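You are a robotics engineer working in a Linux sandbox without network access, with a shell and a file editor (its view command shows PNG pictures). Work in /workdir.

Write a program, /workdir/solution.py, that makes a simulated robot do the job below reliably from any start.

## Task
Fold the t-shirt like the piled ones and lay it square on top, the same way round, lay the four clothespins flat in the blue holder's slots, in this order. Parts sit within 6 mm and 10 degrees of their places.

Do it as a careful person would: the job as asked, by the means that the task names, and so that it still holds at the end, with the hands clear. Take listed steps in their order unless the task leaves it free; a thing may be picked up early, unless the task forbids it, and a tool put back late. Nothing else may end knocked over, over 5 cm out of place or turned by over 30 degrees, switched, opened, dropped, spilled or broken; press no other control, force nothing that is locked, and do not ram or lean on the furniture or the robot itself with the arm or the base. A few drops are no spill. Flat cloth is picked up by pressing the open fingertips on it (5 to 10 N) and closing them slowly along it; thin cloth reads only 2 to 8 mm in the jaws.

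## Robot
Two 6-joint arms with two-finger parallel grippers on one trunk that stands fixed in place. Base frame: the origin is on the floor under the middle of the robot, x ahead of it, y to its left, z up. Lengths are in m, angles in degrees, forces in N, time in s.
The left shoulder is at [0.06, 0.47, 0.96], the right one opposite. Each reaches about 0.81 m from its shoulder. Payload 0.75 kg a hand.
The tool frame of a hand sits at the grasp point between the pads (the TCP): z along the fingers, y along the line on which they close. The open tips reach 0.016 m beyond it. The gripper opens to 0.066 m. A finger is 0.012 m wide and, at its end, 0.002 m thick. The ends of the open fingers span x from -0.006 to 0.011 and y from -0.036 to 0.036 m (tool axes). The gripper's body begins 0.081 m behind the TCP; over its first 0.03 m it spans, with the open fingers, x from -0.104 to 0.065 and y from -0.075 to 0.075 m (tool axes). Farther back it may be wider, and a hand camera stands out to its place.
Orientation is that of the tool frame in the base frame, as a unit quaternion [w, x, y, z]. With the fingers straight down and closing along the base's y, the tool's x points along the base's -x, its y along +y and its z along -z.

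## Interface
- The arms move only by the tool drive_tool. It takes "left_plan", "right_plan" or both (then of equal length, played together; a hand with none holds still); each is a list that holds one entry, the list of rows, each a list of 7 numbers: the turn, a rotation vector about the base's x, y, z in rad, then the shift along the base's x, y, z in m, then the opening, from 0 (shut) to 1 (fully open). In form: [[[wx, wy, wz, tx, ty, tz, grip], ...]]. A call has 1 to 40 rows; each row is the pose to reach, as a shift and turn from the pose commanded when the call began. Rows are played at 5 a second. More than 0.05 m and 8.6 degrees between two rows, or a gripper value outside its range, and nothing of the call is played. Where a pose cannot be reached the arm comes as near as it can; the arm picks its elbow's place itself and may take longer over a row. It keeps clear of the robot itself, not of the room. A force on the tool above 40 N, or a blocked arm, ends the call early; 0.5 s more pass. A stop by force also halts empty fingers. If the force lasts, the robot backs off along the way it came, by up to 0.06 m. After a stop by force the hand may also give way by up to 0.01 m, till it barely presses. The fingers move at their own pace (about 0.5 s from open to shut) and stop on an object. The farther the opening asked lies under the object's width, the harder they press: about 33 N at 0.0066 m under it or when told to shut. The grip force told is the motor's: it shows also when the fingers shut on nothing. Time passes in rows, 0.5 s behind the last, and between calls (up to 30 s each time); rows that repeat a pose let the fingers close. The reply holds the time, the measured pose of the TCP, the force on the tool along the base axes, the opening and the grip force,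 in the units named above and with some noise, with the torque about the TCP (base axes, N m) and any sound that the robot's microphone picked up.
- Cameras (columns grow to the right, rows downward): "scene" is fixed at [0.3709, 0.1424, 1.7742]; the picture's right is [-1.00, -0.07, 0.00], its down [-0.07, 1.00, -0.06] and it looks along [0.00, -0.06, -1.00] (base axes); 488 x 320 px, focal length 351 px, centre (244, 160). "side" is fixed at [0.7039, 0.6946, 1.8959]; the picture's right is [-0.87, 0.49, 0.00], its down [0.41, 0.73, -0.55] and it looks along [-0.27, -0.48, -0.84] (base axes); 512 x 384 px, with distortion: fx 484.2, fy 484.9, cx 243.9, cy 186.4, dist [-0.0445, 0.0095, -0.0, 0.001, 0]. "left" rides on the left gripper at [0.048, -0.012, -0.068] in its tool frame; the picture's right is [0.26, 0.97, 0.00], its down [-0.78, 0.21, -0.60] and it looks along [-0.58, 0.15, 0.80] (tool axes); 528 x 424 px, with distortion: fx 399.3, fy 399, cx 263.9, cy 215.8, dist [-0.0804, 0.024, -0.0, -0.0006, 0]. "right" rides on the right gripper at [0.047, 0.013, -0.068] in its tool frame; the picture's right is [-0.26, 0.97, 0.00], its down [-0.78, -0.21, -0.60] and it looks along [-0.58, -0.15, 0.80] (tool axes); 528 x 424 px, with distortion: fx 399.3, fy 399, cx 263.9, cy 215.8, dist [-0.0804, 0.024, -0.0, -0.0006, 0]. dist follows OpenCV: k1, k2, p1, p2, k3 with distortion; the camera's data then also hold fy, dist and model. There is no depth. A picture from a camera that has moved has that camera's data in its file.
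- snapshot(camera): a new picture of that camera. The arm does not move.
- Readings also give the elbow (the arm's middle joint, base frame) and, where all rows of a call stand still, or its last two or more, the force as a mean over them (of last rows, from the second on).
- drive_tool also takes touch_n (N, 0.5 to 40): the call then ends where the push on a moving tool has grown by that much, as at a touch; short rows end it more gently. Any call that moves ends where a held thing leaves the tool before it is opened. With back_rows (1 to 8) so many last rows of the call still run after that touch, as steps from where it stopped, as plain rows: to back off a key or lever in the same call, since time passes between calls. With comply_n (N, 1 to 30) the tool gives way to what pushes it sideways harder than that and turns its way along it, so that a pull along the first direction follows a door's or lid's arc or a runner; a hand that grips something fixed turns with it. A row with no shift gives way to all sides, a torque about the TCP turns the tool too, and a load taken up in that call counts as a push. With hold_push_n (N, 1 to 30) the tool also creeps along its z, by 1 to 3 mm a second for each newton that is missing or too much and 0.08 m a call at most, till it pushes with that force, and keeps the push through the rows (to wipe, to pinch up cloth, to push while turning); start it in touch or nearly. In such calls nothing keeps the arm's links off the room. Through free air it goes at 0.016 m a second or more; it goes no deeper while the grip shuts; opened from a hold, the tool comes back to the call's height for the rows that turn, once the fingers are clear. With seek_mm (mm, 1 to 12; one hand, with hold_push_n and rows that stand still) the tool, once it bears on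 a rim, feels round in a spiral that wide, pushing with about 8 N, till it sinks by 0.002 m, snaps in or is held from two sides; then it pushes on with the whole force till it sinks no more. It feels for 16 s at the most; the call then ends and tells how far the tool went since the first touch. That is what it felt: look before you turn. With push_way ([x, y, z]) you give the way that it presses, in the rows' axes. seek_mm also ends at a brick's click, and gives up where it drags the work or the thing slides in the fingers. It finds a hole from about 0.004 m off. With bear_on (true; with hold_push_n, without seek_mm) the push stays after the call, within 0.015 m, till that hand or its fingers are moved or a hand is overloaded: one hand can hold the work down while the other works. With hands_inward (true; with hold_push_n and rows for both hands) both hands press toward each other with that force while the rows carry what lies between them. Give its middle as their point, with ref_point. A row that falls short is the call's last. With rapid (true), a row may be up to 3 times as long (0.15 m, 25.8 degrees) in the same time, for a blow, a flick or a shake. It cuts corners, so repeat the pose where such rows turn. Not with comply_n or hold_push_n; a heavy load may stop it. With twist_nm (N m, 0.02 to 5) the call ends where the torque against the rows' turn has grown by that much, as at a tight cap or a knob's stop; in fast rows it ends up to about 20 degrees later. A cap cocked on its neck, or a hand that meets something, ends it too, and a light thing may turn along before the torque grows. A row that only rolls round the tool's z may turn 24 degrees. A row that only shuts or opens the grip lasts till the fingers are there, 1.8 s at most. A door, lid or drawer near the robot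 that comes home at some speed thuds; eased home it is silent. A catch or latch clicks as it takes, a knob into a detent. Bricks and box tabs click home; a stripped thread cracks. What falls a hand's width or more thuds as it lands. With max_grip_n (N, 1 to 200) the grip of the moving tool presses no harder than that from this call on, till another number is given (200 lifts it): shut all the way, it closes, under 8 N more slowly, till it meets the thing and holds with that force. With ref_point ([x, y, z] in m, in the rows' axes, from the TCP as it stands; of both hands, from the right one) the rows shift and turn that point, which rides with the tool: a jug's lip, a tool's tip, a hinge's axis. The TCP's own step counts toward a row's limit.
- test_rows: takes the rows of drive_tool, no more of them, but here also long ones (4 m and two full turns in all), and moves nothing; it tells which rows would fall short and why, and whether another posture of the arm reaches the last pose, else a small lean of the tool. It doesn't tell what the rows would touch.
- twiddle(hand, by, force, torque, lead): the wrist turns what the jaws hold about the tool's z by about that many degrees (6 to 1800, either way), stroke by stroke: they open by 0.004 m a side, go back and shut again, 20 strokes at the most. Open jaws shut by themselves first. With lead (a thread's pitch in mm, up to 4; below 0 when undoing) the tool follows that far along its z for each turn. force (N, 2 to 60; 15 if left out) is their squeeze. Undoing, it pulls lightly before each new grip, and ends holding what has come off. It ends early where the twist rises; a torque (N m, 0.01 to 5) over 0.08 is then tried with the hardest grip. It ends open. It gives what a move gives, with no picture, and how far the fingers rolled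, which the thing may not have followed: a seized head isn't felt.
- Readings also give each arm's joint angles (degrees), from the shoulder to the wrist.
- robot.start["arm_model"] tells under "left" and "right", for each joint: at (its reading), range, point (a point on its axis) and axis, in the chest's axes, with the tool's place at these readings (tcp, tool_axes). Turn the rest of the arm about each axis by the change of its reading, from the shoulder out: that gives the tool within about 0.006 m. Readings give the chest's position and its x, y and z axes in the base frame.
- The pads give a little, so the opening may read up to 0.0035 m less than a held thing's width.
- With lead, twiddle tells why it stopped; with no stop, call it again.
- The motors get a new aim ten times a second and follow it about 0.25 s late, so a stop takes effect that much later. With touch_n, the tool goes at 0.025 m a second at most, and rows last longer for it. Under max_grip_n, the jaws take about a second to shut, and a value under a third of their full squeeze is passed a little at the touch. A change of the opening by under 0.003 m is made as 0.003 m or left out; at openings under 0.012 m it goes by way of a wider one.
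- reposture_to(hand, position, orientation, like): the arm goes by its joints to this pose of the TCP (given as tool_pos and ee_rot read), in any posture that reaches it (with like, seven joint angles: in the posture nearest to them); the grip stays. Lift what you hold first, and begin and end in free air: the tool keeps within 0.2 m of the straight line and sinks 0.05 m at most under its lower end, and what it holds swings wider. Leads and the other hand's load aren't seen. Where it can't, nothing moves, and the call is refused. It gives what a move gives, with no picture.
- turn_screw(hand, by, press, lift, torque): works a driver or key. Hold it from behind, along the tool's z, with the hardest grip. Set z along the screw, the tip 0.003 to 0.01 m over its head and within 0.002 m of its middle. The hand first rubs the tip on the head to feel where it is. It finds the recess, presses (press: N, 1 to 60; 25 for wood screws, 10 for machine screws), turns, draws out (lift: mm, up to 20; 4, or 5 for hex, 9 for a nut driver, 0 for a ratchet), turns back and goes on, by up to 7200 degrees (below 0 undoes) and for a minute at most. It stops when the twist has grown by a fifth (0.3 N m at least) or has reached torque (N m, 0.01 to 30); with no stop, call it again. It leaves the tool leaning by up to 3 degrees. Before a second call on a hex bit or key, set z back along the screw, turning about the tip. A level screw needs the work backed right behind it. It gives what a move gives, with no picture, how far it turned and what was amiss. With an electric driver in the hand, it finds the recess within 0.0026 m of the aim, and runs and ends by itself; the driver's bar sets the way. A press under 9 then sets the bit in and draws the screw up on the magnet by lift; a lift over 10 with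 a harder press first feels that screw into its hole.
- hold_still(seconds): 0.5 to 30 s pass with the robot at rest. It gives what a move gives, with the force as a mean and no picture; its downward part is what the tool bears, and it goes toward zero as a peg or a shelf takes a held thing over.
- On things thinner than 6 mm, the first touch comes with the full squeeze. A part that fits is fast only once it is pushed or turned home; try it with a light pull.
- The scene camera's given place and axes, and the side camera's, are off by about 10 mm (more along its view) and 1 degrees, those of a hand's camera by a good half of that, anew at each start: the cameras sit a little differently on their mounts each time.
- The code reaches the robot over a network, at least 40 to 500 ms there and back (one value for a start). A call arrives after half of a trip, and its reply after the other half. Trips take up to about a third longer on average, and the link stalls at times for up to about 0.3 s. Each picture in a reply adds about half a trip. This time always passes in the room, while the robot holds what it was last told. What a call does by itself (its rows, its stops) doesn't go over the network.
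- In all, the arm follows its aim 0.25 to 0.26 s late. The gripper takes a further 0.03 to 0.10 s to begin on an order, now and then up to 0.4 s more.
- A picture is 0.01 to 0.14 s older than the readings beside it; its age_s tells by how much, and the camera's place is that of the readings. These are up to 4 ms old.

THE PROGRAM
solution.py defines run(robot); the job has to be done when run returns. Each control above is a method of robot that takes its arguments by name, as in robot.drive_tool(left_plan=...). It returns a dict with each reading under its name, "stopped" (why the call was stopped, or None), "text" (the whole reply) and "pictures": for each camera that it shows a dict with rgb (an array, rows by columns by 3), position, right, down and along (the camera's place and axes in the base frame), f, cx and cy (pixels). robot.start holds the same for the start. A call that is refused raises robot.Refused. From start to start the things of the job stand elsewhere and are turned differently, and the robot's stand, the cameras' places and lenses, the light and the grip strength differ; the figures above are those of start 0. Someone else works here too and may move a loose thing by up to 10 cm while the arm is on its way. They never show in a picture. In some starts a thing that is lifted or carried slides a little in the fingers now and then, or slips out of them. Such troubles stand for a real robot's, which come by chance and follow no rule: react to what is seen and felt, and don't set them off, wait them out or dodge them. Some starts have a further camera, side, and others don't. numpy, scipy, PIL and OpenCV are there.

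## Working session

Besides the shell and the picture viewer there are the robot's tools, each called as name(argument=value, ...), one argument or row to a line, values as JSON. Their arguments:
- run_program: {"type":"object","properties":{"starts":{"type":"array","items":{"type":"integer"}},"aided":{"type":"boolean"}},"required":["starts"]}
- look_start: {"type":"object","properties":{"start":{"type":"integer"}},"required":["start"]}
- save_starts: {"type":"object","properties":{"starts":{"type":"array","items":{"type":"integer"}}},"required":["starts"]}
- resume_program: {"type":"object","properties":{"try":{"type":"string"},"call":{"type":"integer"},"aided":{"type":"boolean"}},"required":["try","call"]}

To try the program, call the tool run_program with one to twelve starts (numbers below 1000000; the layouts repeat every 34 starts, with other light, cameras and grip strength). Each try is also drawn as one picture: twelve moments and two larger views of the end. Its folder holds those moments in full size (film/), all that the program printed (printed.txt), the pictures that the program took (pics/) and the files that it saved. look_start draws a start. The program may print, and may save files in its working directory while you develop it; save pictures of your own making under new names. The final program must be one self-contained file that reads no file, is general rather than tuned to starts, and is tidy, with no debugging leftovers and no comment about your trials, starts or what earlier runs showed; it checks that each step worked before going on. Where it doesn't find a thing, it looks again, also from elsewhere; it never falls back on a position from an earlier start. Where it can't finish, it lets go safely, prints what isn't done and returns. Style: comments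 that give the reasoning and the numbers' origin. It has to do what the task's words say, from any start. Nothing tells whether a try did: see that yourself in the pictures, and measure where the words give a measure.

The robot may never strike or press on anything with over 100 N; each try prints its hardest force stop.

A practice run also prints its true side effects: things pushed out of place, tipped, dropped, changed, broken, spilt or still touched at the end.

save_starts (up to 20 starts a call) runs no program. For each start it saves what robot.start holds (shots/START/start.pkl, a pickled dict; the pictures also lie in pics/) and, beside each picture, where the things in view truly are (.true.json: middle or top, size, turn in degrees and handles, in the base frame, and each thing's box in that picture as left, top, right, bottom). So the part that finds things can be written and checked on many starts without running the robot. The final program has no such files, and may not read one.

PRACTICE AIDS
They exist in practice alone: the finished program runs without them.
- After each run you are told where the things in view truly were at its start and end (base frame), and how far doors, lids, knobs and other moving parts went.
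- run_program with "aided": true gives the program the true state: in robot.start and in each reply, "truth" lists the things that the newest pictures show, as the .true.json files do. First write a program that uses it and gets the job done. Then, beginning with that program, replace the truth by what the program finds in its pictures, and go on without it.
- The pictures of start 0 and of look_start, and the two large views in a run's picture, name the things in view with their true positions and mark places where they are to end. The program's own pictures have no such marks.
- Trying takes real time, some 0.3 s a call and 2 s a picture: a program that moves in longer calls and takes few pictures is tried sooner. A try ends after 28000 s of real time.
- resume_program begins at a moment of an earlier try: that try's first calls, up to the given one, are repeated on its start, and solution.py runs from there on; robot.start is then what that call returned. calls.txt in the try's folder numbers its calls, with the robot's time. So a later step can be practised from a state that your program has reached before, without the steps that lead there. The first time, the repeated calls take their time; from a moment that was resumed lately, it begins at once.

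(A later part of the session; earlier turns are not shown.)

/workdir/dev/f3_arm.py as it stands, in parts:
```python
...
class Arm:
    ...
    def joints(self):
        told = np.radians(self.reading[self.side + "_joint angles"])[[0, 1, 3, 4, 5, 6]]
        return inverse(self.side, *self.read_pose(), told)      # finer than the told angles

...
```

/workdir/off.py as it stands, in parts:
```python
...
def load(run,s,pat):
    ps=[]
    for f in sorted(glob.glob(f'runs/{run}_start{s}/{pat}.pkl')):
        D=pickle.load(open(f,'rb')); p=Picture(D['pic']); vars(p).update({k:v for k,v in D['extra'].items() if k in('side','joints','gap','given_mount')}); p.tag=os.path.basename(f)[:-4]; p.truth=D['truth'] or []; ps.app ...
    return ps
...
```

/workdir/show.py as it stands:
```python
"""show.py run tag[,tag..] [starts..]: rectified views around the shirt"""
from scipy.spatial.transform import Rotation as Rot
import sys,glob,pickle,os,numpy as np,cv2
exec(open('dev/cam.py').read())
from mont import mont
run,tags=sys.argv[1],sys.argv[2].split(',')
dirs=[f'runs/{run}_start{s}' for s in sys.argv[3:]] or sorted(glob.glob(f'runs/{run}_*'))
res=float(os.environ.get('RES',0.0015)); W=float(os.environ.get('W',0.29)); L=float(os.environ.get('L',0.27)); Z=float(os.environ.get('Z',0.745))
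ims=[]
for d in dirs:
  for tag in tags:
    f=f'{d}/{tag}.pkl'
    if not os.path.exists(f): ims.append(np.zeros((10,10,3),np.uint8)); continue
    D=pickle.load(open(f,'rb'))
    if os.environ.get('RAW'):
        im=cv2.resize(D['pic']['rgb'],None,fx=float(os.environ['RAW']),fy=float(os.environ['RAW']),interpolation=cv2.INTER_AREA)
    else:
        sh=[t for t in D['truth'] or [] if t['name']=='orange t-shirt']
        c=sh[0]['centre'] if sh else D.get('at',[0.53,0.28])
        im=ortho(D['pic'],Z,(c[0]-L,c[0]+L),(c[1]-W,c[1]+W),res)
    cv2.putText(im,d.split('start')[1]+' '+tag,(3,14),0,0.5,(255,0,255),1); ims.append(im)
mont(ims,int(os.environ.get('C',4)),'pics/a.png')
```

```bash
cd /workdir; cat dev/f3_arm.py dev/f1_geom.py
```

```text
# ---------------------------------------------------------------- arms

# Both arms, from robot.start["arm_model"]: the shoulder turns and pitches, the elbow
# pitches, the wrist rolls, pitches and rolls. The rolls of the left arm are mirrored.
SHOULDER = {"left": np.array([0.06, 0.47, 0.96]), "right": np.array([0.06, -0.47, 0.96])}
MIRROR = {"left": -1.0, "right": 1.0}
UPPER_ARM, FOREARM, HAND = np.array([0.06, 0.0, 0.3]), 0.3, 0.2
SHOULDER_STOP = np.radians(70)
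# By test_rows, the gripper's body (0.09 behind the fingertips) meets the trunk if its middle comes nearer than this x.
TRUNK = 0.24


def forward(side, q):
    """Fingertip and tool axes at six joint angles."""
    m = MIRROR[side]
    upper = about_z(m * q[0]) @ about_y(q[1])
    fore = upper @ about_y(q[2])
    R = fore @ about_z(m * q[3]) @ about_y(q[4]) @ about_z(m * q[5])
    return SHOULDER[side] + upper @ UPPER_ARM + fore[:, 2] * FOREARM + R @ (TIP + HAND * UP), R


def inverse(side, tip, R, near):
    """Joint angles for a pose, with the elbow up and the wrist's two rolls close to those of `near`."""
    m = MIRROR[side]
    wrist = tip - R @ (TIP + HAND * UP) - SHOULDER[side]
    swing, out = np.arctan2(wrist[1], wrist[0]), np.hypot(wrist[0], wrist[1])
    a, b, crook = np.linalg.norm(UPPER_ARM), FOREARM, np.arctan2(UPPER_ARM[0], UPPER_ARM[2])
    bend = np.arccos(np.clip((wrist @ wrist - a * a - b * b) / (2 * a * b), -1, 1))
    pitch = np.arctan2(out, wrist[2]) - np.arctan2(b * np.sin(bend), a + b * np.cos(bend)) - crook
    W = (about_z(swing) @ about_y(pitch + bend + crook) @ about_z(m * near[3])).T @ R
    # With the wrist straight to within a few degrees the pose says nothing of the forearm's roll: it stays.
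    x, y = W[:2, 2]
    roll = np.arctan2(2 * x * y, x * x - y * y + max(0.06 ** 2 - x * x - y * y, 0)) / 2
    W = about_z(roll).T @ W
    nod = np.arctan2(W[0, 2], W[2, 2])
    W = about_y(nod).T @ W
    last = near[5] + wrap(m * np.arctan2(W[1, 0], W[0, 0]) - near[5], 2 * np.pi)
    return np.array([m * swing, pitch, bend + crook, near[3] + m * roll, nod, last])


# Friction makes each joint stop short of its command by about this much, in the way it last moved.
DEAD_BAND = np.radians([0.35, 0.58, 0.42, 0.22, 0.22, 0.35])
ROW_STEP, ROW_TURN = 0.036, 6.5        # leaves room under drive_tool's 0.05 m and 8.6 degrees for the above


class Arm:
    """One arm, moved in true fingertip poses: its joints' errors and friction are allowed for."""

    def __init__(self, robot, side, reading):
        self.robot, self.side = robot, side
        self.reading = reading         # the newest readings, shared by both arms
        self.grip = float(np.clip(self.gap / FULL_GAP, 0, 1))
        self.offsets = np.zeros(6)     # true minus read joint angles
        self.shift = np.zeros(3)       # true minus told place of the shoulder
        self.slack = np.zeros(6)       # how far each joint's command is ahead of the joint
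        self.mount = None              # the hand camera's place and axes in the tool frame, once calibrated

    @property
    def gap(self):
        return self.reading[self.side + "_finger_gap"]

    @property
    def force(self):
        return np.array(self.reading[self.side + "_contact_force"])

    def read_pose(self):
        w, x, y, z = self.reading[self.side + "_ee_rot"]
        R = Rotation.from_quat([x, y, z, w]).as_matrix()
        return np.array(self.reading[self.side + "_tool_pos"]) + R @ TIP, R

    @property
    def joints(self):
        told = np.radians(self.reading[self.side + "_joint angles"])[[0, 1, 3, 4, 5, 6]]
        return inverse(self.side, *self.read_pose(), told)      # finer than the told angles

    def pose_at(self, q):
        """The true pose at read joint angles."""
        tip, R = forward(self.side, q + self.offsets)
        return tip + self.shift, R

    def joints_at(self, tip, R, near):
        return inverse(self.side, tip - self.shift, R, near + self.offsets) - self.offsets

    @property
    def tip(self):
        return self.pose_at(self.joints)[0]

    @property
    def axes(self):
        return self.pose_at(self.joints)[1]

    def away(self, point):
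        """The heading from the shoulder to a point."""
        return heading_of(point - SHOULDER[self.side])

    def distance(self, point):
        return apart(point, SHOULDER[self.side])

    def easy_yaw(self, point, yaw):
        """Of `yaw` and its opposite, the one that keeps the last joint far from its stops."""
        return self.away(point) + wrap(yaw - self.away(point), 180)

    def spare(self, tip, R):
        """How far a pose is from the arm's limits: the full stretch, low down the shoulder's stop, and the trunk."""
        wrist = tip - R @ (TIP + HAND * UP) - SHOULDER[self.side] - self.shift
        out, height = np.hypot(wrist[..., 0], wrist[..., 1]), wrist[..., 2]
        elbow = about_y(SHOULDER_STOP + self.offsets[1]) @ UPPER_ARM
        low = elbow[0] + np.sqrt(np.maximum(FOREARM ** 2 - (height - elbow[2]) ** 2, 0)) - 0.004 - out
        high = np.linalg.norm(UPPER_ARM) + FOREARM - 0.008 - np.hypot(out, height)
        return np.minimum(np.where(height < 0.09, low, high), tip[..., 0] - 0.09 * R[0, 2] - TRUNK)

    def first_reachable(self, poses, margin=0.015):
        """The first of some poses with this much to spare, else the one with the most."""
        return max(poses, key=lambda pose: min(self.spare(*pose), margin))

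    def reaching(self, tip, R):
        """This pose, its fingers swung as little as it takes toward the slant that reaches farthest out, or in."""
        farthest = tipped(64, self.away(tip) if tip[0] > TRUNK + 0.06 or self.distance(tip) > 0.58 else 180) @ -UP
        axis = np.cross(R[:, 2], farthest)
        swing = axis / max(np.linalg.norm(axis), 1e-9) * np.arctan2(np.linalg.norm(axis), R[:, 2] @ farthest)
        return self.first_reachable([(tip, turn(swing * share) @ R) for share in np.linspace(0, 1, 65)], 0.012)

    def rows_for(self, poses, grips):
        """drive_tool's rows for true poses; the joint commands and slack that they end on; where each joint last turned."""
        q, slack, rows = self.joints, self.slack, []
        tip0, R0 = forward(self.side, q + slack)
        last, last_R, turned_at = tip0 - R0 @ TIP, R0, q
        for pose, opening in zip(poses, grips):
            goal = self.joints_at(*pose, q)
            ahead = np.where(abs(goal - q) > np.radians(0.04), np.sign(goal - q) * DEAD_BAND, slack)
            turned_at = np.where(ahead * slack <= 0, q, turned_at)
            q, slack = goal, ahead
            tip, R = forward(self.side, q + slack)
            # Where friction or a joint's stop asks for more than one row may do, later rows catch up.
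            step, swing = tip - R @ TIP - last, rotvec(R @ last_R.T)
            last = last + step * min(1, 0.048 / max(np.linalg.norm(step), 1e-9))
            last_R = turn(swing * min(1, np.radians(8.3) / max(np.linalg.norm(swing), 1e-9))) @ last_R
            rows.append([*rotvec(last_R @ R0.T), *(last - tip0 + R0 @ TIP), opening])
        return rows, (q + slack, slack, turned_at)

    def note_slack(self, command, slack, turned_at):
        """A joint that has clearly moved on trails by its whole dead band; any other by what is left over."""
        moving = (self.joints - turned_at) * np.sign(slack) > np.radians(0.3)
        self.slack = np.where(moving, slack, np.clip(command - self.joints, -DEAD_BAND, DEAD_BAND))

    def send(self, rows, **options):
        return play({self: rows}, **options)

    def move(self, way, grip=None, pace=1.0, **options):
        return move({self: way}, grip, pace, **options)

    def set_gap(self, gap, **options):
        """Open or shut the jaws where they are. A call may end early as cloth shifts in them, so it is repeated."""
        for _ in range(3):
            if self.send([[0] * 6 + [min(gap / FULL_GAP, 1)]] * 2, **options):
                break

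    def lower(self, tip, R, heights):
        """Down to these heights over a pose, a call each: every step takes out the last one's error
        without a joint having to turn back."""
        for height in heights:
            self.move([(tip + UP * height, R)])

    def travel(self, tip, R, grip=None):
        """Through free air by the joints, which keeps the wrist's rolls off their stops, and not lower than need be."""
        start, goal = self.joints, self.joints_at(tip, R, np.zeros(6))
        way, floor = [], min(self.tip[2], tip[2])
        for share in np.linspace(0, 1, int(np.degrees(abs(goal - start)).max() / 12) + 2)[1:]:
            point, axes = self.pose_at(start + (goal - start) * share)
            way.append((np.r_[point[:2], max(point[2], floor)], axes))
        return self.move(way, grip)

    def rise(self, height):
        """Straight up to at least this height over the table."""
        tip = np.r_[self.tip[:2], TABLE + height]
        if tip[2] > self.tip[2] + 0.005:
            self.move([self.reaching(tip, self.axes)])

    def park(self):
        """Out of the other arm's way and of the cameras' view."""
        self.rise(0.14)
        self.travel(SHOULDER[self.side] + [0.26, -0.02 * MIRROR[self.side], 0.06], tool_axes(0), 1.0)

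    def look(self):
        """A new picture from the hand camera, placed where the camera truly is."""
        self.reading.update(self.robot.snapshot(camera=self.side))
        picture = Picture(self.reading["pictures"][self.side])
        tip, R = self.read_pose()
        picture.side, picture.joints, picture.gap = self.side, self.joints, self.gap
        picture.given_mount = R.T @ (picture.place - tip) + TIP, R.T @ picture.axes
        if self.mount:
            picture.place, picture.axes = self.camera_at(picture.joints)
            picture.hidden = finger_mask(picture, self.mount, self.gap)
        return picture

    def camera_at(self, q):
        tip, R = self.pose_at(q)
        return tip + R @ (self.mount[0] - TIP), R @ self.mount[1]

    def view(self, spot, distance, yaw, lean=-15, grip=1.0):
        """A picture that shows a spot from this distance, in the part that the open fingers leave free.

        The spot lies 25 degrees off the fingers' way, so a lean of -25 looks straight down.
        """
        camera = self.mount[0] - TIP if self.mount else np.array([0.045, 0.012 * MIRROR[self.side], -0.084])
        sight = camera + ([0.006, 0, 0] - camera) * distance / 0.093       # between the fingertips, just short of them
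        choice = [tipped(more, self.away(spot)) @ tool_axes(yaw, lean) for more in sorted(range(-30, 61, 2), key=abs)]
        self.travel(*self.first_reachable([(spot - R @ sight, R) for R in choice], 0.02), grip)
        return self.look()


def play(plans, **options):
    """Play each arm's rows of turn, shift and opening together. True if they ran to their end."""
    lead = next(iter(plans))
    lead.reading.update(lead.robot.drive_tool(
        **{arm.side + "_plan": [np.array(rows, float).tolist()] for arm, rows in plans.items()}, **options))
    for arm, rows in plans.items():
        arm.grip = float(rows[-1][6])
        if lead.reading["stopped"]:
            arm.slack = np.zeros(6)    # a stop sets the command to where the tool got
    return not lead.reading["stopped"]


def move(ways, grip=None, pace=1.0, **options):
    """Take arms through poses (tip, axes) in step and in straight lines; the opening goes evenly to `grip`."""
    poses = {arm: [(arm.tip, arm.axes)] for arm in ways}
    for goals in zip(*ways.values()):
        legs = [(arm, *poses[arm][-1], *goal) for arm, goal in zip(ways, goals)]
        n = 1
        for _, tip0, R0, tip, R in legs:
            swing = np.linalg.norm(rotvec(R @ R0.T))
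            rows = max((np.linalg.norm(tip - tip0) + TIP[2] * swing) / ROW_STEP, np.degrees(swing) / ROW_TURN)
            n = max(n, int(rows / pace) + 1)
        for arm, tip0, R0, tip, R in legs:
            poses[arm] += [(tip0 + (tip - tip0) * k / n, blend(R0, R, k / n)) for k in range(1, n + 1)]
    count = len(next(iter(poses.values())))
    grips = {arm: np.linspace(arm.grip, arm.grip if grip is None else grip, count) for arm in ways}
    for first in range(1, count, 40):
        plans = {arm: arm.rows_for(poses[arm][first:first + 40], grips[arm][first:]) for arm in ways}
        if not play({arm: rows for arm, (rows, _) in plans.items()}, **options):
            return False
        for arm, (_, end) in plans.items():
            arm.note_slack(*end)
    return True
from collections import namedtuple
from functools import cached_property
from itertools import product

import cv2
import numpy as np
from scipy.optimize import least_squares
from scipy.spatial.transform import Rotation

# ---------------------------------------------------------------- geometry
# Metres throughout. Headings and leans are in degrees, joint angles in radians.

TABLE = 0.74                                  # height of the table top
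UP = np.array([0.0, 0.0, 1.0])
DOWN = np.diag([-1.0, 1.0, -1.0])             # tool axes, fingers down and closing along y
TIP = np.array([0.003, 0.0, 0.016])           # middle of the fingers' ends, tool frame
FULL_GAP = 0.066


class Unfinished(Exception):
    """A step that could not be done."""


def unit(heading):
    """Level unit vector with this heading."""
    return np.array([np.cos(np.radians(heading)), np.sin(np.radians(heading)), 0.0])


def heading_of(v):
    return float(np.degrees(np.arctan2(v[1], v[0])))


def wrap(angle, period=360.0):
    return (angle + period / 2) % period - period / 2


def turn(rotvec):
    return Rotation.from_rotvec(rotvec).as_matrix()


def rotvec(R):
    return Rotation.from_matrix(R).as_rotvec()


def about_y(a):
    return np.array([[np.cos(a), 0, np.sin(a)], [0, 1, 0], [-np.sin(a), 0, np.cos(a)]])


def about_z(a):
    return np.array([[np.cos(a), -np.sin(a), 0], [np.sin(a), np.cos(a), 0], [0, 0, 1]])


def tipped(lean, toward):
    """The turn that swings downward fingers by `lean` toward a heading."""
    return turn(unit(toward - 90) * np.radians(lean))


def tool_axes(yaw, lean=0.0, toward=None):
    """Fingers down, the camera facing `yaw`, the jaws closing across it; then leaned."""
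    return tipped(lean, yaw if toward is None else toward) @ about_z(np.radians(yaw)) @ DOWN


def blend(R0, R1, share):
    return turn(rotvec(R1 @ R0.T) * share) @ R0


class Frame:
    """A place on the table: u runs along its heading, v to the left of that."""

    def __init__(self, x, y, yaw):
        self.origin, self.yaw = np.array([x, y, TABLE]), yaw
        self.u, self.v = unit(yaw), unit(yaw + 90)

    def __call__(self, u, v, height=0.0):
        return self.origin + u * self.u + v * self.v + height * UP

    def local(self, points):
        return (np.asarray(points) - self.origin) @ np.stack([self.u, self.v], 1)

    def grid(self, half, step, height=0.0):
        """A level square of points round the origin: rows along u, columns along v."""
        line = np.arange(-round(half / step), round(half / step) + 1) * step
        return self(line[:, None, None], line[:, None], height)

    def shifted(self, u, v, yaw=0.0):
        return frame_at(self(u, v), self.yaw + yaw)


def frame_at(point, yaw):
    return Frame(point[0], point[1], yaw)


def between(a, b, share):
    return frame_at(a.origin + (b.origin - a.origin) * share, a.yaw + wrap(b.yaw - a.yaw) * share)


def apart(a, b):
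    """Distance of two points as seen from above."""
    return float(np.hypot(a[0] - b[0], a[1] - b[1]))


def nearest(frames, point, within):
    frame = min(frames, key=lambda frame: apart(frame.origin, point), default=None)
    return frame if frame and apart(frame.origin, point) < within else None


def signed_distance(points, polygon):
    """Distance of 2-D points from an anticlockwise polygon, negative inside."""
    side = np.roll(polygon, -1, 0) - polygon
    to = points[:, None] - polygon
    off = to - np.clip((to * side).sum(-1) / (side * side).sum(-1), 0, 1)[..., None] * side
    size = np.linalg.norm(off, axis=-1)
    each, k = np.arange(len(points)), size.argmin(1)
    return size[each, k] * np.sign(side[k, 1] * off[each, k, 0] - side[k, 0] * off[each, k, 1])


def box(length, width):
    """An anticlockwise rectangle about the origin."""
    return np.array([[1, -1], [1, 1], [-1, 1], [-1, -1]]) * [length / 2, width / 2]


def hull(points):
    """The anticlockwise convex polygon round points, as seen from above."""
    return cv2.convexHull(np.array(points, np.float32)[:, :2].copy())[:, 0].astype(float)


def mirrored(half):
    """An anticlockwise polygon from its left half, given from back to front."""
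    return np.array([(u, -v) for u, v in half] + [(u, v) for u, v in half[::-1] if v])


def robust_fit(misses, doubt, scales):
    """Least squares whose misses count less beyond each scale in turn; `doubt` holds the unknowns near 0."""
    x, doubt = np.zeros(len(doubt)), np.asarray(doubt)
    for scale in scales:
        for _ in range(4):
            miss = misses(x)
            slope = np.stack([misses(x + step) - miss for step in np.eye(len(x)) * 1e-5], 1) / 1e-5
            weight = 1 / (1 + (miss / scale) ** 2) / scale ** 2
            x = x - np.linalg.solve(slope.T @ (slope * weight[:, None]) + np.diag(doubt ** -2.0),
                                    slope.T @ (weight * miss) + x / doubt ** 2)
    return x
```

```bash
cd /workdir; for s in 3 9 14 2 8 30; do echo "-- $s"; sed -n '/== B/,/== P/p' runs/027_start$s/log.txt | grep -vE "pic |fit|>>" | cut -c1-190; done; python3 - <<'E'
import pickle,numpy as np
np.set_printoptions(suppress=True,precision=3,linewidth=170)
for s in (3,9,14):
    J=pickle.load(open(f'/workdir/runs/027_start{s}/joints.pkl','rb'))
    for i,j in enumerate(J):
        if not j['ok'] and np.linalg.norm(j['F'])>12:
            for k in J[i-3:i+2]: print(s,k['side'],k['ok'],k['d'],k['miss'],k['F'])
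            print()
E
```

```text
-- 3
== B
pile (-12.2, 91.8, -1.8) [(-3.3, -5.9, -0.0), (8.6, 3.3, -2.0)]
  push ('left', -85, 0.03, array([ 0.46, -0.58, -0.68]), 0.02)
   SHORT left 0.021 [ 0.571 -0.048  0.751] stopped in row 4 (left hand): the force on the tool passed its limit at 40 N (the readings []
pile (-12.5, 84.3, -1.8) [(-2.8, -4.8, -0.0), (9.3, 5.4, -3.0)]
  push ('left', -70, 0.03, array([ 0.48, -0.56, -0.68]), 0.02)
   SHORT left 0.025 [ 0.556 -0.061  0.751] stopped in row 4 (left hand): the force on the tool passed its limit at 40 N (the readings []
   SHORT left 0.02 [0.32 0.49 1.02]  []
pile (-13.4, 80.6, -1.0) [(-1.9, -4.1, 0.2), (10.0, 5.0, -2.8)]
  push ('left', -77, 0.03, array([ 0.47, -0.56, -0.68]), 0.01)
   SHORT left 0.021 [0.32 0.49 1.02]  []
pile (-13.0, 65.0, -0.6) [(-2.1, -5.3, 0.8), (9.6, 2.8, -2.2)]
  push ('right', -62, 0.03, array([ 0.46, -0.17, -0.87]), 0.06)
pile (7.4, -9.9, 2.0) [(-3.3, -4.1, 2.1), (6.8, 0.9, -0.9)]
== F
  centre (-0.2, 2.2) pile (4.3, -14.1, 4.2) believed (3.5, 4.0, -2.1) lower [(10.3, 4.6, -3.0)]
== P
-- 9
== B
pile (-16.5, 43.5, -3.3) [(-1.6, -8.6, 3.1), (9.4, -3.5, 0.1)]
  push ('left', -62, 0.066, array([ 0.15, -0.66, -0.73]), 0.045)
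   SHORT left 0.043 [ 0.463 -0.103  0.751] stopped in row 4 (left hand): the force on the tool passed its limit at 40 N (the readings []
pile (-12.4, 37.4, -1.3) [(-3.3, -6.6, 2.2), (8.9, -0.9, -0.8)]
  push ('left', -66, 0.066, array([ 0.18, -0.66, -0.73]), 0.04)
   SHORT left 0.032 [ 0.471 -0.107  0.751] stopped in row 5 (left hand): the force on the tool passed its limit at 40 N (the readings []
   SHORT left 0.02 [0.32 0.49 1.02]  []
pile (-7.9, 29.0, -1.0) [(-3.3, -7.4, 2.9), (8.9, -0.9, 0.9)]
  push ('left', -66, 0.066, array([ 0.18, -0.66, -0.73]), 0.025)
pile (2.8, 11.8, -0.5) [(-2.1, -8.8, 3.3), (10.3, -1.4, 1.3)]
== F
  centre (-14.0, 19.6) pile (0.7, 3.0, 2.8) believed (2.6, 8.7, -3.3) lower [(12.8, 6.7, -2.0)]
== P
-- 14
== B
pile (-97.2, 109.6, -2.0) [(-2.9, -7.3, 1.1), (9.4, -8.8, -0.9)]
  push ('left', -85, 0.03, array([ 0.24, -0.69, -0.68]), 0.045)
pile (-92.8, 68.8, 7.0) [(-2.8, -7.7, 2.1), (10.4, -2.2, 0.1)]
  push ('left', -32, 0.066, array([ 0.49, -0.47, -0.73]), 0.03)
   SHORT left 0.013 [ 0.501 -0.065  0.751] stopped in row 5 (left hand): the force on the tool passed its limit at 40 N (the readings []
pile (-73.1, 54.0, 8.6) [(-3.2, -6.1, 1.5), (9.3, 1.1, -0.5)]
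  push ('right', -34, 0.066, array([ 0.34, -0.09, -0.94]), 0.085)
pile (8.7, 11.0, 11.2) [(-3.2, -6.9, 1.9), (5.9, 3.2, -1.1)]
== F
  centre (-7.4, 19.2) pile (6.9, 3.6, 13.1) believed (3.4, 6.8, -1.9) lower [(9.5, 9.8, -3.0)]
== P
-- 2
== B
pile (-80.1, 73.4, 1.1) [(-3.0, -5.0, 0.9), (7.0, -2.7, -1.1)]
  push ('left', -52, 0.066, array([ 0.22, -0.65, -0.73]), 0.07)
pile (-30.7, 19.7, 0.3) [(-2.3, -4.9, 0.7), (7.6, -3.4, -2.3)]
  push ('right', -33, 0.066, array([ 0.52, -0.08, -0.85]), 0.035)
pile (3.6, 4.1, 1.2) [(-3.8, -4.5, 0.8), (6.1, -2.2, -2.2)]
== F
  centre (-2.2, 12.0) pile (-0.2, -0.4, 2.0) believed (3.9, 4.4, -0.8) lower [(10.0, 2.2, -3.0)]
== P
-- 8
== B
pile (-99.6, 132.5, -1.2) [(-4.1, -4.4, -0.7), (8.3, 3.8, -3.7)]
  push ('left', -66, 0.066, array([ 0.25, -0.63, -0.73]), 0.04)
   SHORT left 0.021 [0.32 0.49 1.02]  []
pile (-93.1, 94.9, 2.9) [(-3.5, -5.3, 0.3), (8.9, 4.2, -1.7)]
  push ('right', -38, 0.066, array([ 0.27, -0.22, -0.94]), 0.13)
   SHORT right 0.02 [ 0.537 -0.142  0.817]  []
pile (-11.9, -3.0, 2.8) [(-6.3, -5.1, 1.3), (6.7, 7.3, -2.7)]
== F
  centre (4.1, 4.1) pile (-18.0, -8.5, 4.1) believed (6.5, 5.0, -1.3) lower [(13.3, 12.1, -4.0)]
== P
-- 30
== B
pile (-68.5, 30.3, -0.1) [(0.3, -5.2, 0.2), (13.4, -3.7, -2.8)]
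  push ('left', -38, 0.066, array([ 0.57, -0.37, -0.73]), 0.075)
pile (5.7, 14.2, -4.8) [(2.9, -3.4, 2.0), (2.5, 9.3, -5.0)]
  push None
== F
  centre (32.1, 24.1) pile (8.3, 10.6, -2.8) believed (-2.8, 3.5, -2.0) lower [(0.1, 12.6, -7.0)]
== P
```

```bash
cd /workdir; cat dev/f8_pins.py dev/f9_run.py dev/f6_survey.py
```

```text
# ---------------------------------------------------------------- pins

PIN_GRIP = 0.008                       # fingertips over a pin's underside: they hold its upper half
PIN_OPENING = 0.03                     # 7 mm to spare on either side of a pin
PIN_FORCE = 15                         # half the full squeeze: ample for a few grams, and a pin's jaws stay shut
OVER_RIBS = HOLDER_TOP + 0.003         # fingertips that open lower than this wedge in the slot


class Pins:
    """The right arm's work on the clothespins."""

    def __init__(self, right, scene):
        self.right, self.scene = right, scene
        self.missed = []               # where a pick has failed

    def off_holder(self, pin):
        return signed_distance(self.scene.holder.local([pin.origin]), HOLDER)[0]

    def trouble(self, pin):
        """Pins near the holder go first, and pins that could not be picked last."""
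        return self.off_holder(pin) + sum(apart(pin.origin, other.origin) < 0.018 for other in self.missed)

    def look(self, place, height=0.0):
        """A close picture of a pin or a slot. Both are seen the same way, so that the errors cancel."""
        self.right.rise(0.12)
        return self.right.view(place(0, 0, height), 0.23, self.right.easy_yaw(place.origin, place.yaw))

    def note_loose(self, picture, near):
        """Bring the list of loose pins up to date with a picture."""
        seen = [pin for pin in find_pins(picture, near, 0.14) if self.off_holder(pin) > 0.005]
        self.scene.loose = seen + [pin for pin in self.scene.loose if not nearest(seen, pin.origin, 0.018) and apart(pin.origin, near) > 0.018]

    def search(self, count):
        """Look over the table till this many loose pins are known."""
        for pictures in scan(self.right, self.scene.shirt):
            self.scene.holder = find_holder(pictures) or self.scene.holder
            self.scene.loose = [pin for pin in pins_in(pictures) if self.off_holder(pin) > 0.005]
            if len(self.scene.loose) >= count:
                return

    def holds(self):
        return 0.007 < self.right.gap < 0.021

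    def pick(self, pin, height=0.0):
        """Lift the pin at or near a frame. Returns how it lies in the hand, or None if it was not got."""
        right = self.right
        for _ in range(3):
            picture = self.look(pin, height)
            self.note_loose(picture, pin.origin)
            seen = nearest(find_pins(picture, pin.origin, 0.08, height), pin.origin, 0.025)
            if not seen:
                return None
            shift, pin = apart(seen.origin, pin.origin), seen
            if shift < 0.012:
                break
        yaw = right.easy_yaw(pin.origin, pin.yaw)
        tip, R = right.reaching(pin(0, 0, height + PIN_GRIP), tool_axes(yaw))
        right.move([(tip + UP * 0.05, R)], PIN_OPENING / FULL_GAP)
        right.lower(tip, R, [0.028, 0.014, 0.005, 0.0])
        if right.tip[2] < tip[2] + 0.005:                      # else a finger stands on something
            right.set_gap(0, max_grip_n=PIN_FORCE)
        ahead = (pin.origin - right.tip) @ unit(yaw)           # sideways, the jaws centre it
        lean = np.degrees(np.arctan2(right.axes[:, 2] @ unit(yaw), -right.axes[2, 2]))
        mark(self, "grip", pin)
        right.rise(0.05)
        mark(self, "lift", pin)
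        if not self.holds():
            right.set_gap(PIN_OPENING)
            self.missed.append(pin)
            return None
        self.scene.loose = [other for other in self.scene.loose if apart(other.origin, pin.origin) > 0.018]
        return ahead, lean

    def put(self, grip, place, height):
        """Lay the held pin at a frame, with the fingertips this high. True unless it slipped out on the way."""
        right, (ahead, lean) = self.right, grip
        yaw = right.easy_yaw(place.origin, place.yaw)
        tip, R = right.reaching(place(0, 0, height) - unit(yaw) * ahead, tool_axes(yaw, lean))
        # Carried low, a pin that slips does not bounce far; near the pile it has to go higher.
        clear = signed_distance(self.scene.pile.local(np.linspace(right.tip, tip, 12)), PILE).min()
        level = 0.05 if clear > 0.07 else 0.13
        right.rise(level)
        right.travel(np.r_[tip[:2], TABLE + level], R)
        right.lower(tip, R, [0.025, 0.015])
        mark(self, "hover", place)
        if not self.holds():
            right.set_gap(PIN_OPENING)
            return False
        right.lower(tip, R, [0.008, 0.003, 0.0])
        mark(self, "down", place)
        right.set_gap(0.026)
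        while right.gap < 0.023 and height < 0.03:             # the fingers are caught between the ribs
            height += 0.003
            right.set_gap(0.017)
            right.move([(np.r_[tip[:2], TABLE + height], R)])
            right.set_gap(0.026)
        right.move([(right.tip + UP * up, R) for up in (0.015, 0.05)], pace=0.5)
        return True

    def clear_away(self, areas):
        """Move the pins that lie in some areas to free table near the holder."""
        def clearance(pin, polygons, half=0.042):
            ends = np.array([pin(u, 0)[:2] for u in (-half, 0, half)])
            return min(signed_distance(ends, polygon).min() for polygon in polygons)

        def outline(frame, polygon):
            return hull([frame(u, v) for u, v in polygon])

        # Whatever lies between things that stand on the table is table too.
        things = [(self.scene.shirt, SHIRT), (self.scene.holder, HOLDER), (self.scene.pile, PILE)]
        table = hull([frame(u, v) for frame, polygon in things + [(pin, PIN) for pin in self.scene.loose] for u, v in polygon])
        for _ in range(8):
            pin = min(self.scene.loose, key=lambda pin: clearance(pin, areas), default=None)
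            if not pin or clearance(pin, areas) > 0.0:
                return
            taken = [outline(*thing) for thing in things] + [outline(other, PIN) for other in self.scene.loose if other is not pin]
            spots = [frame_at(point, yaw) for point in self.scene.holder.grid(0.24, 0.012).reshape(-1, 3) for yaw in (0, 90)
                     if point[0] > 0.26 and signed_distance(point[None, :2], table)[0] < 0]
            spots = [spot for spot in spots if clearance(spot, taken, 0.03) > 0.026]       # room for the fingers
            spot = max(spots, key=lambda spot: min(clearance(spot, areas), 0.05) - apart(spot.origin, pin.origin) / 20,
                       default=pin)
            if clearance(spot, areas) < clearance(pin, areas) + 0.01:
                return
            grip = self.pick(pin)
            if grip and self.put(grip, spot, PIN_GRIP + 0.002):
                self.note_loose(self.look(spot), spot.origin)
            if len(self.scene.loose) < 4:
                self.search(4)

    def check_holder(self):
        """Look at the holder. Returns its empty slots, and the pins that lie on it but not in a slot."""
        for _ in range(4):
            picture = self.look(self.scene.holder.shifted(0, 0, 90), SLOT_FLOOR)
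            seen = find_holder([picture])
            if not seen:
                self.search(4)
                continue
            shift, self.scene.holder = apart(seen.origin, self.scene.holder.origin), seen
            if shift < 0.012:
                break
        else:
            raise Unfinished("the holder was not found")
        self.note_loose(picture, self.scene.holder.origin)
        astray = [pin for pin in find_pins(picture, self.scene.holder.origin, 0.11, SLOT_FLOOR) if self.off_holder(pin) < 0.005]
        empty = []
        for slot in slots_of(self.scene.holder):
            # A seated pin has 3 mm of play; the rest of these margins is for the measurement.
            astray = [pin for pin in astray if (abs(slot.local([pin(-0.03, 0), pin(0.03, 0)])) > [0.034, 0.0048]).any()]
            if picture.sample(picture.kinds["wood"], slot(np.linspace(-0.04, 0.04, 40)[:, None, None],
                                                          np.linspace(-0.006, 0.006, 7)[:, None], 0.014)).mean() < 0.1:
                empty.append(slot)
        return empty, astray

    def fill_holder(self):
        for _ in range(16):
            empty, astray = self.check_holder()
            mark(self, "holder", (self.scene.holder, empty, astray))
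            if astray:
                # It goes to the nearest slot that holds no other pin.
                pin = astray[0]
                under = [slot for slot in slots_of(self.scene.holder) if abs(slot.local(pin.origin)[1]) < 0.012]
                slot, grip = nearest(under + empty, pin.origin, 1.0), self.pick(pin, OVER_RIBS - PIN_GRIP)
            elif not empty:
                return
            else:
                if not self.scene.loose:
                    self.search(len(empty))
                if not self.scene.loose:
                    continue
                slot, grip = empty[0], self.pick(min(self.scene.loose, key=self.trouble))
            if grip:
                self.put(grip, slot or slots_of(self.scene.holder)[0], OVER_RIBS)
        raise Unfinished("not all clothespins lie in the holder's slots")
# ---------------------------------------------------------------- the job

def stand_clear(arms):
    """Set down what the hands hold, open them and park them."""
    for arm in arms:
        if arm.gap < 0.022 and arm.tip[2] > TABLE + 0.11:
            arm.move([arm.reaching(np.r_[arm.tip[:2], TABLE + 0.09], arm.axes)], touch_n=15)
    for arm in arms:
        arm.set_gap(max(arm.gap, 0.035))
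    for arm in arms:
        arm.park()


def run(robot):
    reading = dict(robot.start)
    left, right = arms = Arm(robot, "left", reading), Arm(robot, "right", reading)
    try:
        scene = Scene(right, survey_shirt(robot, left, right))
        folding, pins = Folding(left, right, scene), Pins(right, scene)
        pins.clear_away(folding.work_areas())
        right.park()
    except (Unfinished, robot.Refused) as reason:
        print(f"Neither the shirt nor the clothespins are done: {reason}")
        return stand_clear(arms)
    for step, what in ((folding.fold_and_lay, "The shirt is not folded onto the pile"),
                       (folding.return_pile, "The pile is not back in its place"),
                       (pins.fill_holder, "The clothespins are not done")):
        try:
            step()
        except (Unfinished, robot.Refused) as reason:
            print(f"{what}: {reason}")
        stand_clear(arms)
# ---------------------------------------------------------------- the survey

# Views of the flat shirt as (u, v, distance, yaw, lean). They differ widely in the wrist's three
# angles, which is what tells the joints' offsets apart.
SHIRT_VIEWS = {
    "left": [(0.2, 0, 0.42, -15, -10), (0.25, 0.1, 0.3, -60, 0), (0.1, -0.05, 0.3, -90, -20),
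             (0.3, -0.17, 0.25, -20, 20), (0.28, 0.1, 0.3, 60, 0), (0.02, 0.12, 0.2, 80, -10)],
    "right": [(0.2, -0.1, 0.45, 45, 10), (0.3, -0.2, 0.3, 40, 25), (0.2, -0.1, 0.45, 80, 10),
              (0.05, -0.12, 0.3, 130, 0), (0.02, -0.16, 0.2, 50, 0)]}

# Views that between them cover the table on the shirt's right, as (u, v, yaw).
TABLE_VIEWS = [(0.02, -0.3, 10), (0.3, -0.45, 20), (0.02, -0.48, 0), (0.2, -0.28, 40), (0.25, -0.55, -10),
               (0.05, -0.4, 90), (0.15, -0.55, 90), (0.2, -0.4, -40), (0.1, -0.12, 60), (-0.08, -0.36, 45)]


def survey_shirt(robot, left, right):
    """Find the flat shirt and calibrate both arms on it. Returns its frame."""
    right.park()
    left.park()
    pictures = [Picture(robot.snapshot(camera="scene")["pictures"]["scene"])]
    for spot in ([0.45, 0.3], [0.5, 0.0], [0.65, 0.45], None):
        if shirt := find_shirt(pictures):
            break
        if spot is None:
            raise Unfinished("no flat shirt found")
        pictures.append(left.view(np.array([*spot, TABLE]), 0.45, -30, 0))
    pictures = []
    for arm in (right, left):
        pictures += [arm.view(shirt(u, v), *how) for u, v, *how in SHIRT_VIEWS[arm.side]]
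        arm.park()
    shirt, misses = calibrate([left, right], pictures, shirt)
    if np.median(misses) > 0.008:      # a good fit leaves about 0.002 rad
        raise Unfinished("the shirt's outline does not fit the pictures")
    return shirt


def scan(right, shirt):
    """Look at the table from one place after another. Yields all pictures so far after each."""
    pictures = []
    for u, v, yaw in TABLE_VIEWS:
        right.rise(0.14)
        pictures.append(right.view(shirt(u, v), 0.4, yaw, -8))
        yield pictures


def pins_in(pictures):
    """All pins that the pictures show, each as the newest picture has it."""
    pins = []
    for picture in pictures[::-1]:
        if not hasattr(picture, "pins"):
            picture.pins = find_pins(picture, picture.on_plane([[264, 170]], TABLE)[0], 0.32)
        pins += [pin for pin in picture.pins if not nearest(pins, pin.origin, 0.018)]
    return pins


class Scene:
    """Where the things were last seen: the flat shirt, the pile, the holder and the pins outside it."""

    def __init__(self, right, shirt):
        self.right, self.shirt, self.pile = right, shirt, None
        for pictures in scan(right, shirt):
            self.pile = self.pile or find_pile(pictures, shirt)
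            self.holder, self.loose = find_holder(pictures), pins_in(pictures)
            if self.pile and self.holder and len(self.loose) >= 4:
                break
        if not self.pile or not self.holder:
            raise Unfinished("the pile or the holder was not found")
        self.measure_pile()

    def measure_pile(self, heights=(PILE_RIM,)):
        """Fit the pile's frame to two views of it. The edges that face away from the camera show best."""
        self.right.rise(0.16)
        pictures = [self.right.view(self.pile(-0.04, 0, PILE_TOP), 0.36, self.pile.yaw + yaw, -20) for yaw in (0, 75)]
        self.pile = fit_outline(pictures, "cloth", self.pile, PILE, heights, gate=0.04)
        return self.pile
```

```bash
cd /workdir; ls runs/027_start9 | grep -v pkl | head -20; grep -n -i "stop" runs/027_start9/calls.txt | head -5 | cut -c1-400; head -3 runs/027_start9/calls.txt; python3 - <<'E'
import pickle,numpy as np
np.set_printoptions(suppress=True,precision=3,linewidth=170)
for s in (3,9,14,2):
    J=pickle.load(open(f'/workdir/runs/027_start{s}/joints.pkl','rb'))
    last=max(i for i,j in enumerate(J) if j['side']=='left' and j['opt'].get('pace')==0.35)
    first=min(i for i,j in enumerate(J) if j['side']=='left' and j['opt'].get('pace')==0.35)
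    for i in range(first,last+1):
        k=J[i]
        if k['opt'].get('pace')==0.35:
            for k in J[i-1:i+2]: print(s,k['side'],k['ok'],k['d'],k['miss'],k['F'],np.degrees(k['q']).round())
            print()
E
```

```text
calls.txt
film
film.png
log.txt
pics
printed.txt
solution.py
1 2.8 s drive_tool
2 6.4 s drive_tool
3 6.7 s snapshotTraceback (most recent call last):
  File "<stdin>", line 5, in <module>
ValueError: max() iterable argument is empty
```

```bash
cd /workdir; python3 - <<'E'
import pickle,numpy as np
np.set_printoptions(suppress=True,precision=3,linewidth=170)
for s in (3,9,14,2):
    J=pickle.load(open(f'/workdir/runs/027_start{s}/joints.pkl','rb'))
    idx=[i for i,j in enumerate(J) if j['side']=='left' and j['opt'].get('pace',0)==0.35 or (j['side']=='left' and not j['ok'] and i>len(J)/2)]
    if s==2: idx=[i for i,j in enumerate(J) if j['side']=='left' and i>len(J)/2][-12:-4:3]
    for i in idx:
            for k in J[i-2:i+2]: print(s,k['side'],k['ok'],k['d'],k['miss'],k['F'],np.degrees(k['q']).round(),k['opt'])
            print()
E
C=6 RAW=0.6 python3 show.py 027 B0,B1,B2,B3,B4,B5 3 9
```

```text
3 left True [ 0.018 -0.031 -0.026] [-0.001  0.003 -0.004] [-5.8  4.4  1.8] [ 39.  58.  64.  41.  15. -76.] {}
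3 left True [ 0.001 -0.003 -0.008] [ 0.003 -0.     0.003] [-6.2  4.7  5.1] [ 39.  59.  63.  42.  15. -78.] {}
3 left False [ 0.001 -0.045 -0.003] [0.002 0.021 0.003] [ 5.7 -6.  -0.2] [ 41.  63.  55.  31.  17. -65.] {}
3 left True [-0.036  0.044  0.044] [0.007 0.007 0.   ] [ 3.7 -3.6 -3. ] [ 39.  47.  78.  45.  13. -81.] {}

3 left True [ 0.02  -0.027 -0.028] [-0.002  0.005 -0.005] [-5.2  4.6  2.3] [ 43.  56.  69.  27.  11. -58.] {}
3 left True [ 0.002 -0.005 -0.007] [ 0.002 -0.002  0.003] [-7.7  8.   8.1] [ 43.  57.  67.  31.  10. -64.] {}
3 left False [ 0.013 -0.041 -0.003] [-0.006  0.024  0.003] [ 5.8 -5.2 -1.5] [ 44.  61.  61.  21.  12. -52.] {}
3 left True [-0.036  0.038  0.045] [ 0.004  0.004 -0.001] [ 4.4 -3.9 -2.7] [ 43.  46.  81.  33.   9. -65.] {}

9 left True [ 0.007 -0.036 -0.025] [-0.001  0.    -0.001] [-3.8  3.3  1.8] [ 49.  50.  80.  59.  21. -92.] {}
9 left True [ 0.001 -0.    -0.011] [ 0.001 -0.001  0.003] [-3.1  4.1  3.4] [ 49.  51.  79.  61.  21. -95.] {}
9 left False [ 0.032 -0.061 -0.003] [-0.015  0.041  0.002] [ 3.8 -5.4  0.4] [ 49.  56.  69.  50.  24. -82.] {}
9 left True [-0.008  0.028  0.049] [ 0.001  0.002 -0.003] [ 3.8 -4.2 -2.1] [ 47.  46.  79.  50.  25. -84.] {}

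9 left True [ 0.009 -0.035 -0.025] [-0.001  0.001 -0.001] [-4.2  3.4  2.8] [ 48.  52.  76.  53.  22. -85.] {}
9 left True [ 0.001 -0.001 -0.011] [ 0.003 -0.001  0.003] [-2.7  3.5  3.2] [ 48.  53.  74.  55.  21. -87.] {}
9 left False [ 0.023 -0.058 -0.003] [-0.004  0.032  0.002] [ 5.2 -6.5  0.8] [ 49.  59.  62.  43.  25. -72.] {}
9 left True [-0.018  0.037  0.049] [ 0.002  0.004 -0.003] [ 4.5 -4.1 -2.1] [ 47.  46.  77.  47.  24. -80.] {}

14 left True [ 0.024 -0.024 -0.029] [-0.002  0.003 -0.003] [-2.9  3.4  1.2] [ 54.  49.  82. -45.  10.  69.] {}
14 left True [ 0.002 -0.003 -0.009] [ 0.    -0.     0.001] [-3.2  4.3  5.2] [ 54.  50.  81. -48.   9.  73.] {}
14 left False [ 0.046 -0.029 -0.001] [-0.013 -0.001  0.   ] [ 2.7 -4.4  0.6] [ 53.  58.  65. -21.  16.  43.] {}
14 left True [-0.042  0.047  0.051] [-0.002 -0.     0.   ] [ 2.4 -3.4 -2.7] [ 54.  41.  88. -39.  11.  63.] {}

2 left True [0.    0.    0.016] [ 0.    -0.001  0.001] [-1.   0.4 -2. ] [32. 50. 55. 25. 25. 17.] {}
2 right True [0.   0.   0.02] [ 0.001  0.001 -0.001] [-0.8  0.3 -2.4] [18. 49. 51. 37. 55.  3.] {}
2 left True [-0.336  0.434  0.117] [ 0.003 -0.005  0.022] [2.3 0.2 1.4] [ -3. -20. 111.  -1.  86.  -5.] {}
2 right True [-0.329 -0.319  0.117] [-0.002  0.005  0.02 ] [3.  0.4 2.1] [ -4. -16. 108.   1.  90.  -7.] {}

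2 left True [ 0.154 -0.402 -0.14 ] [-0.004  0.001 -0.007] [-3.7  3.6  0.2] [ 36.  26.  95.  47.  33. -88.] {}
2 left True [ 0.018 -0.    -0.107] [ 0.003  0.005 -0.001] [-3.1  1.6  2.4] [  34.   40.   95.   69.   25. -115.] {}
2 left True [ 0.008 -0.038 -0.023] [-0.002 -0.     0.001] [-3.6  2.9  2.6] [  37.   46.   86.   66.   24. -110.] {}
2 left True [ 0.002  0.    -0.013] [0.002 0.    0.   ] [-3.5  3.1  3.2] [  37.   49.   85.   67.   24. -110.] {}

2 left True [ 0.002  0.    -0.013] [0.002 0.    0.   ] [-3.5  3.1  3.2] [  37.   49.   85.   67.   24. -110.] {}
2 left True [ 0.034 -0.047 -0.   ] [ 0.001  0.003 -0.   ] [-7.3  8.   7.2] [ 39.  58.  66.  48.  28. -88.] {}
2 left True [ 0.021 -0.031  0.   ] [0.003 0.001 0.   ] [-7.7  9.8  6.4] [ 40.  66.  49.  37.  33. -75.] {}
2 left True [-0.034  0.064  0.051] [-0.003 -0.005 -0.004] [ 4.3 -3.2 -2.2] [ 37.  47.  77.  50.  29. -92.] {}
```

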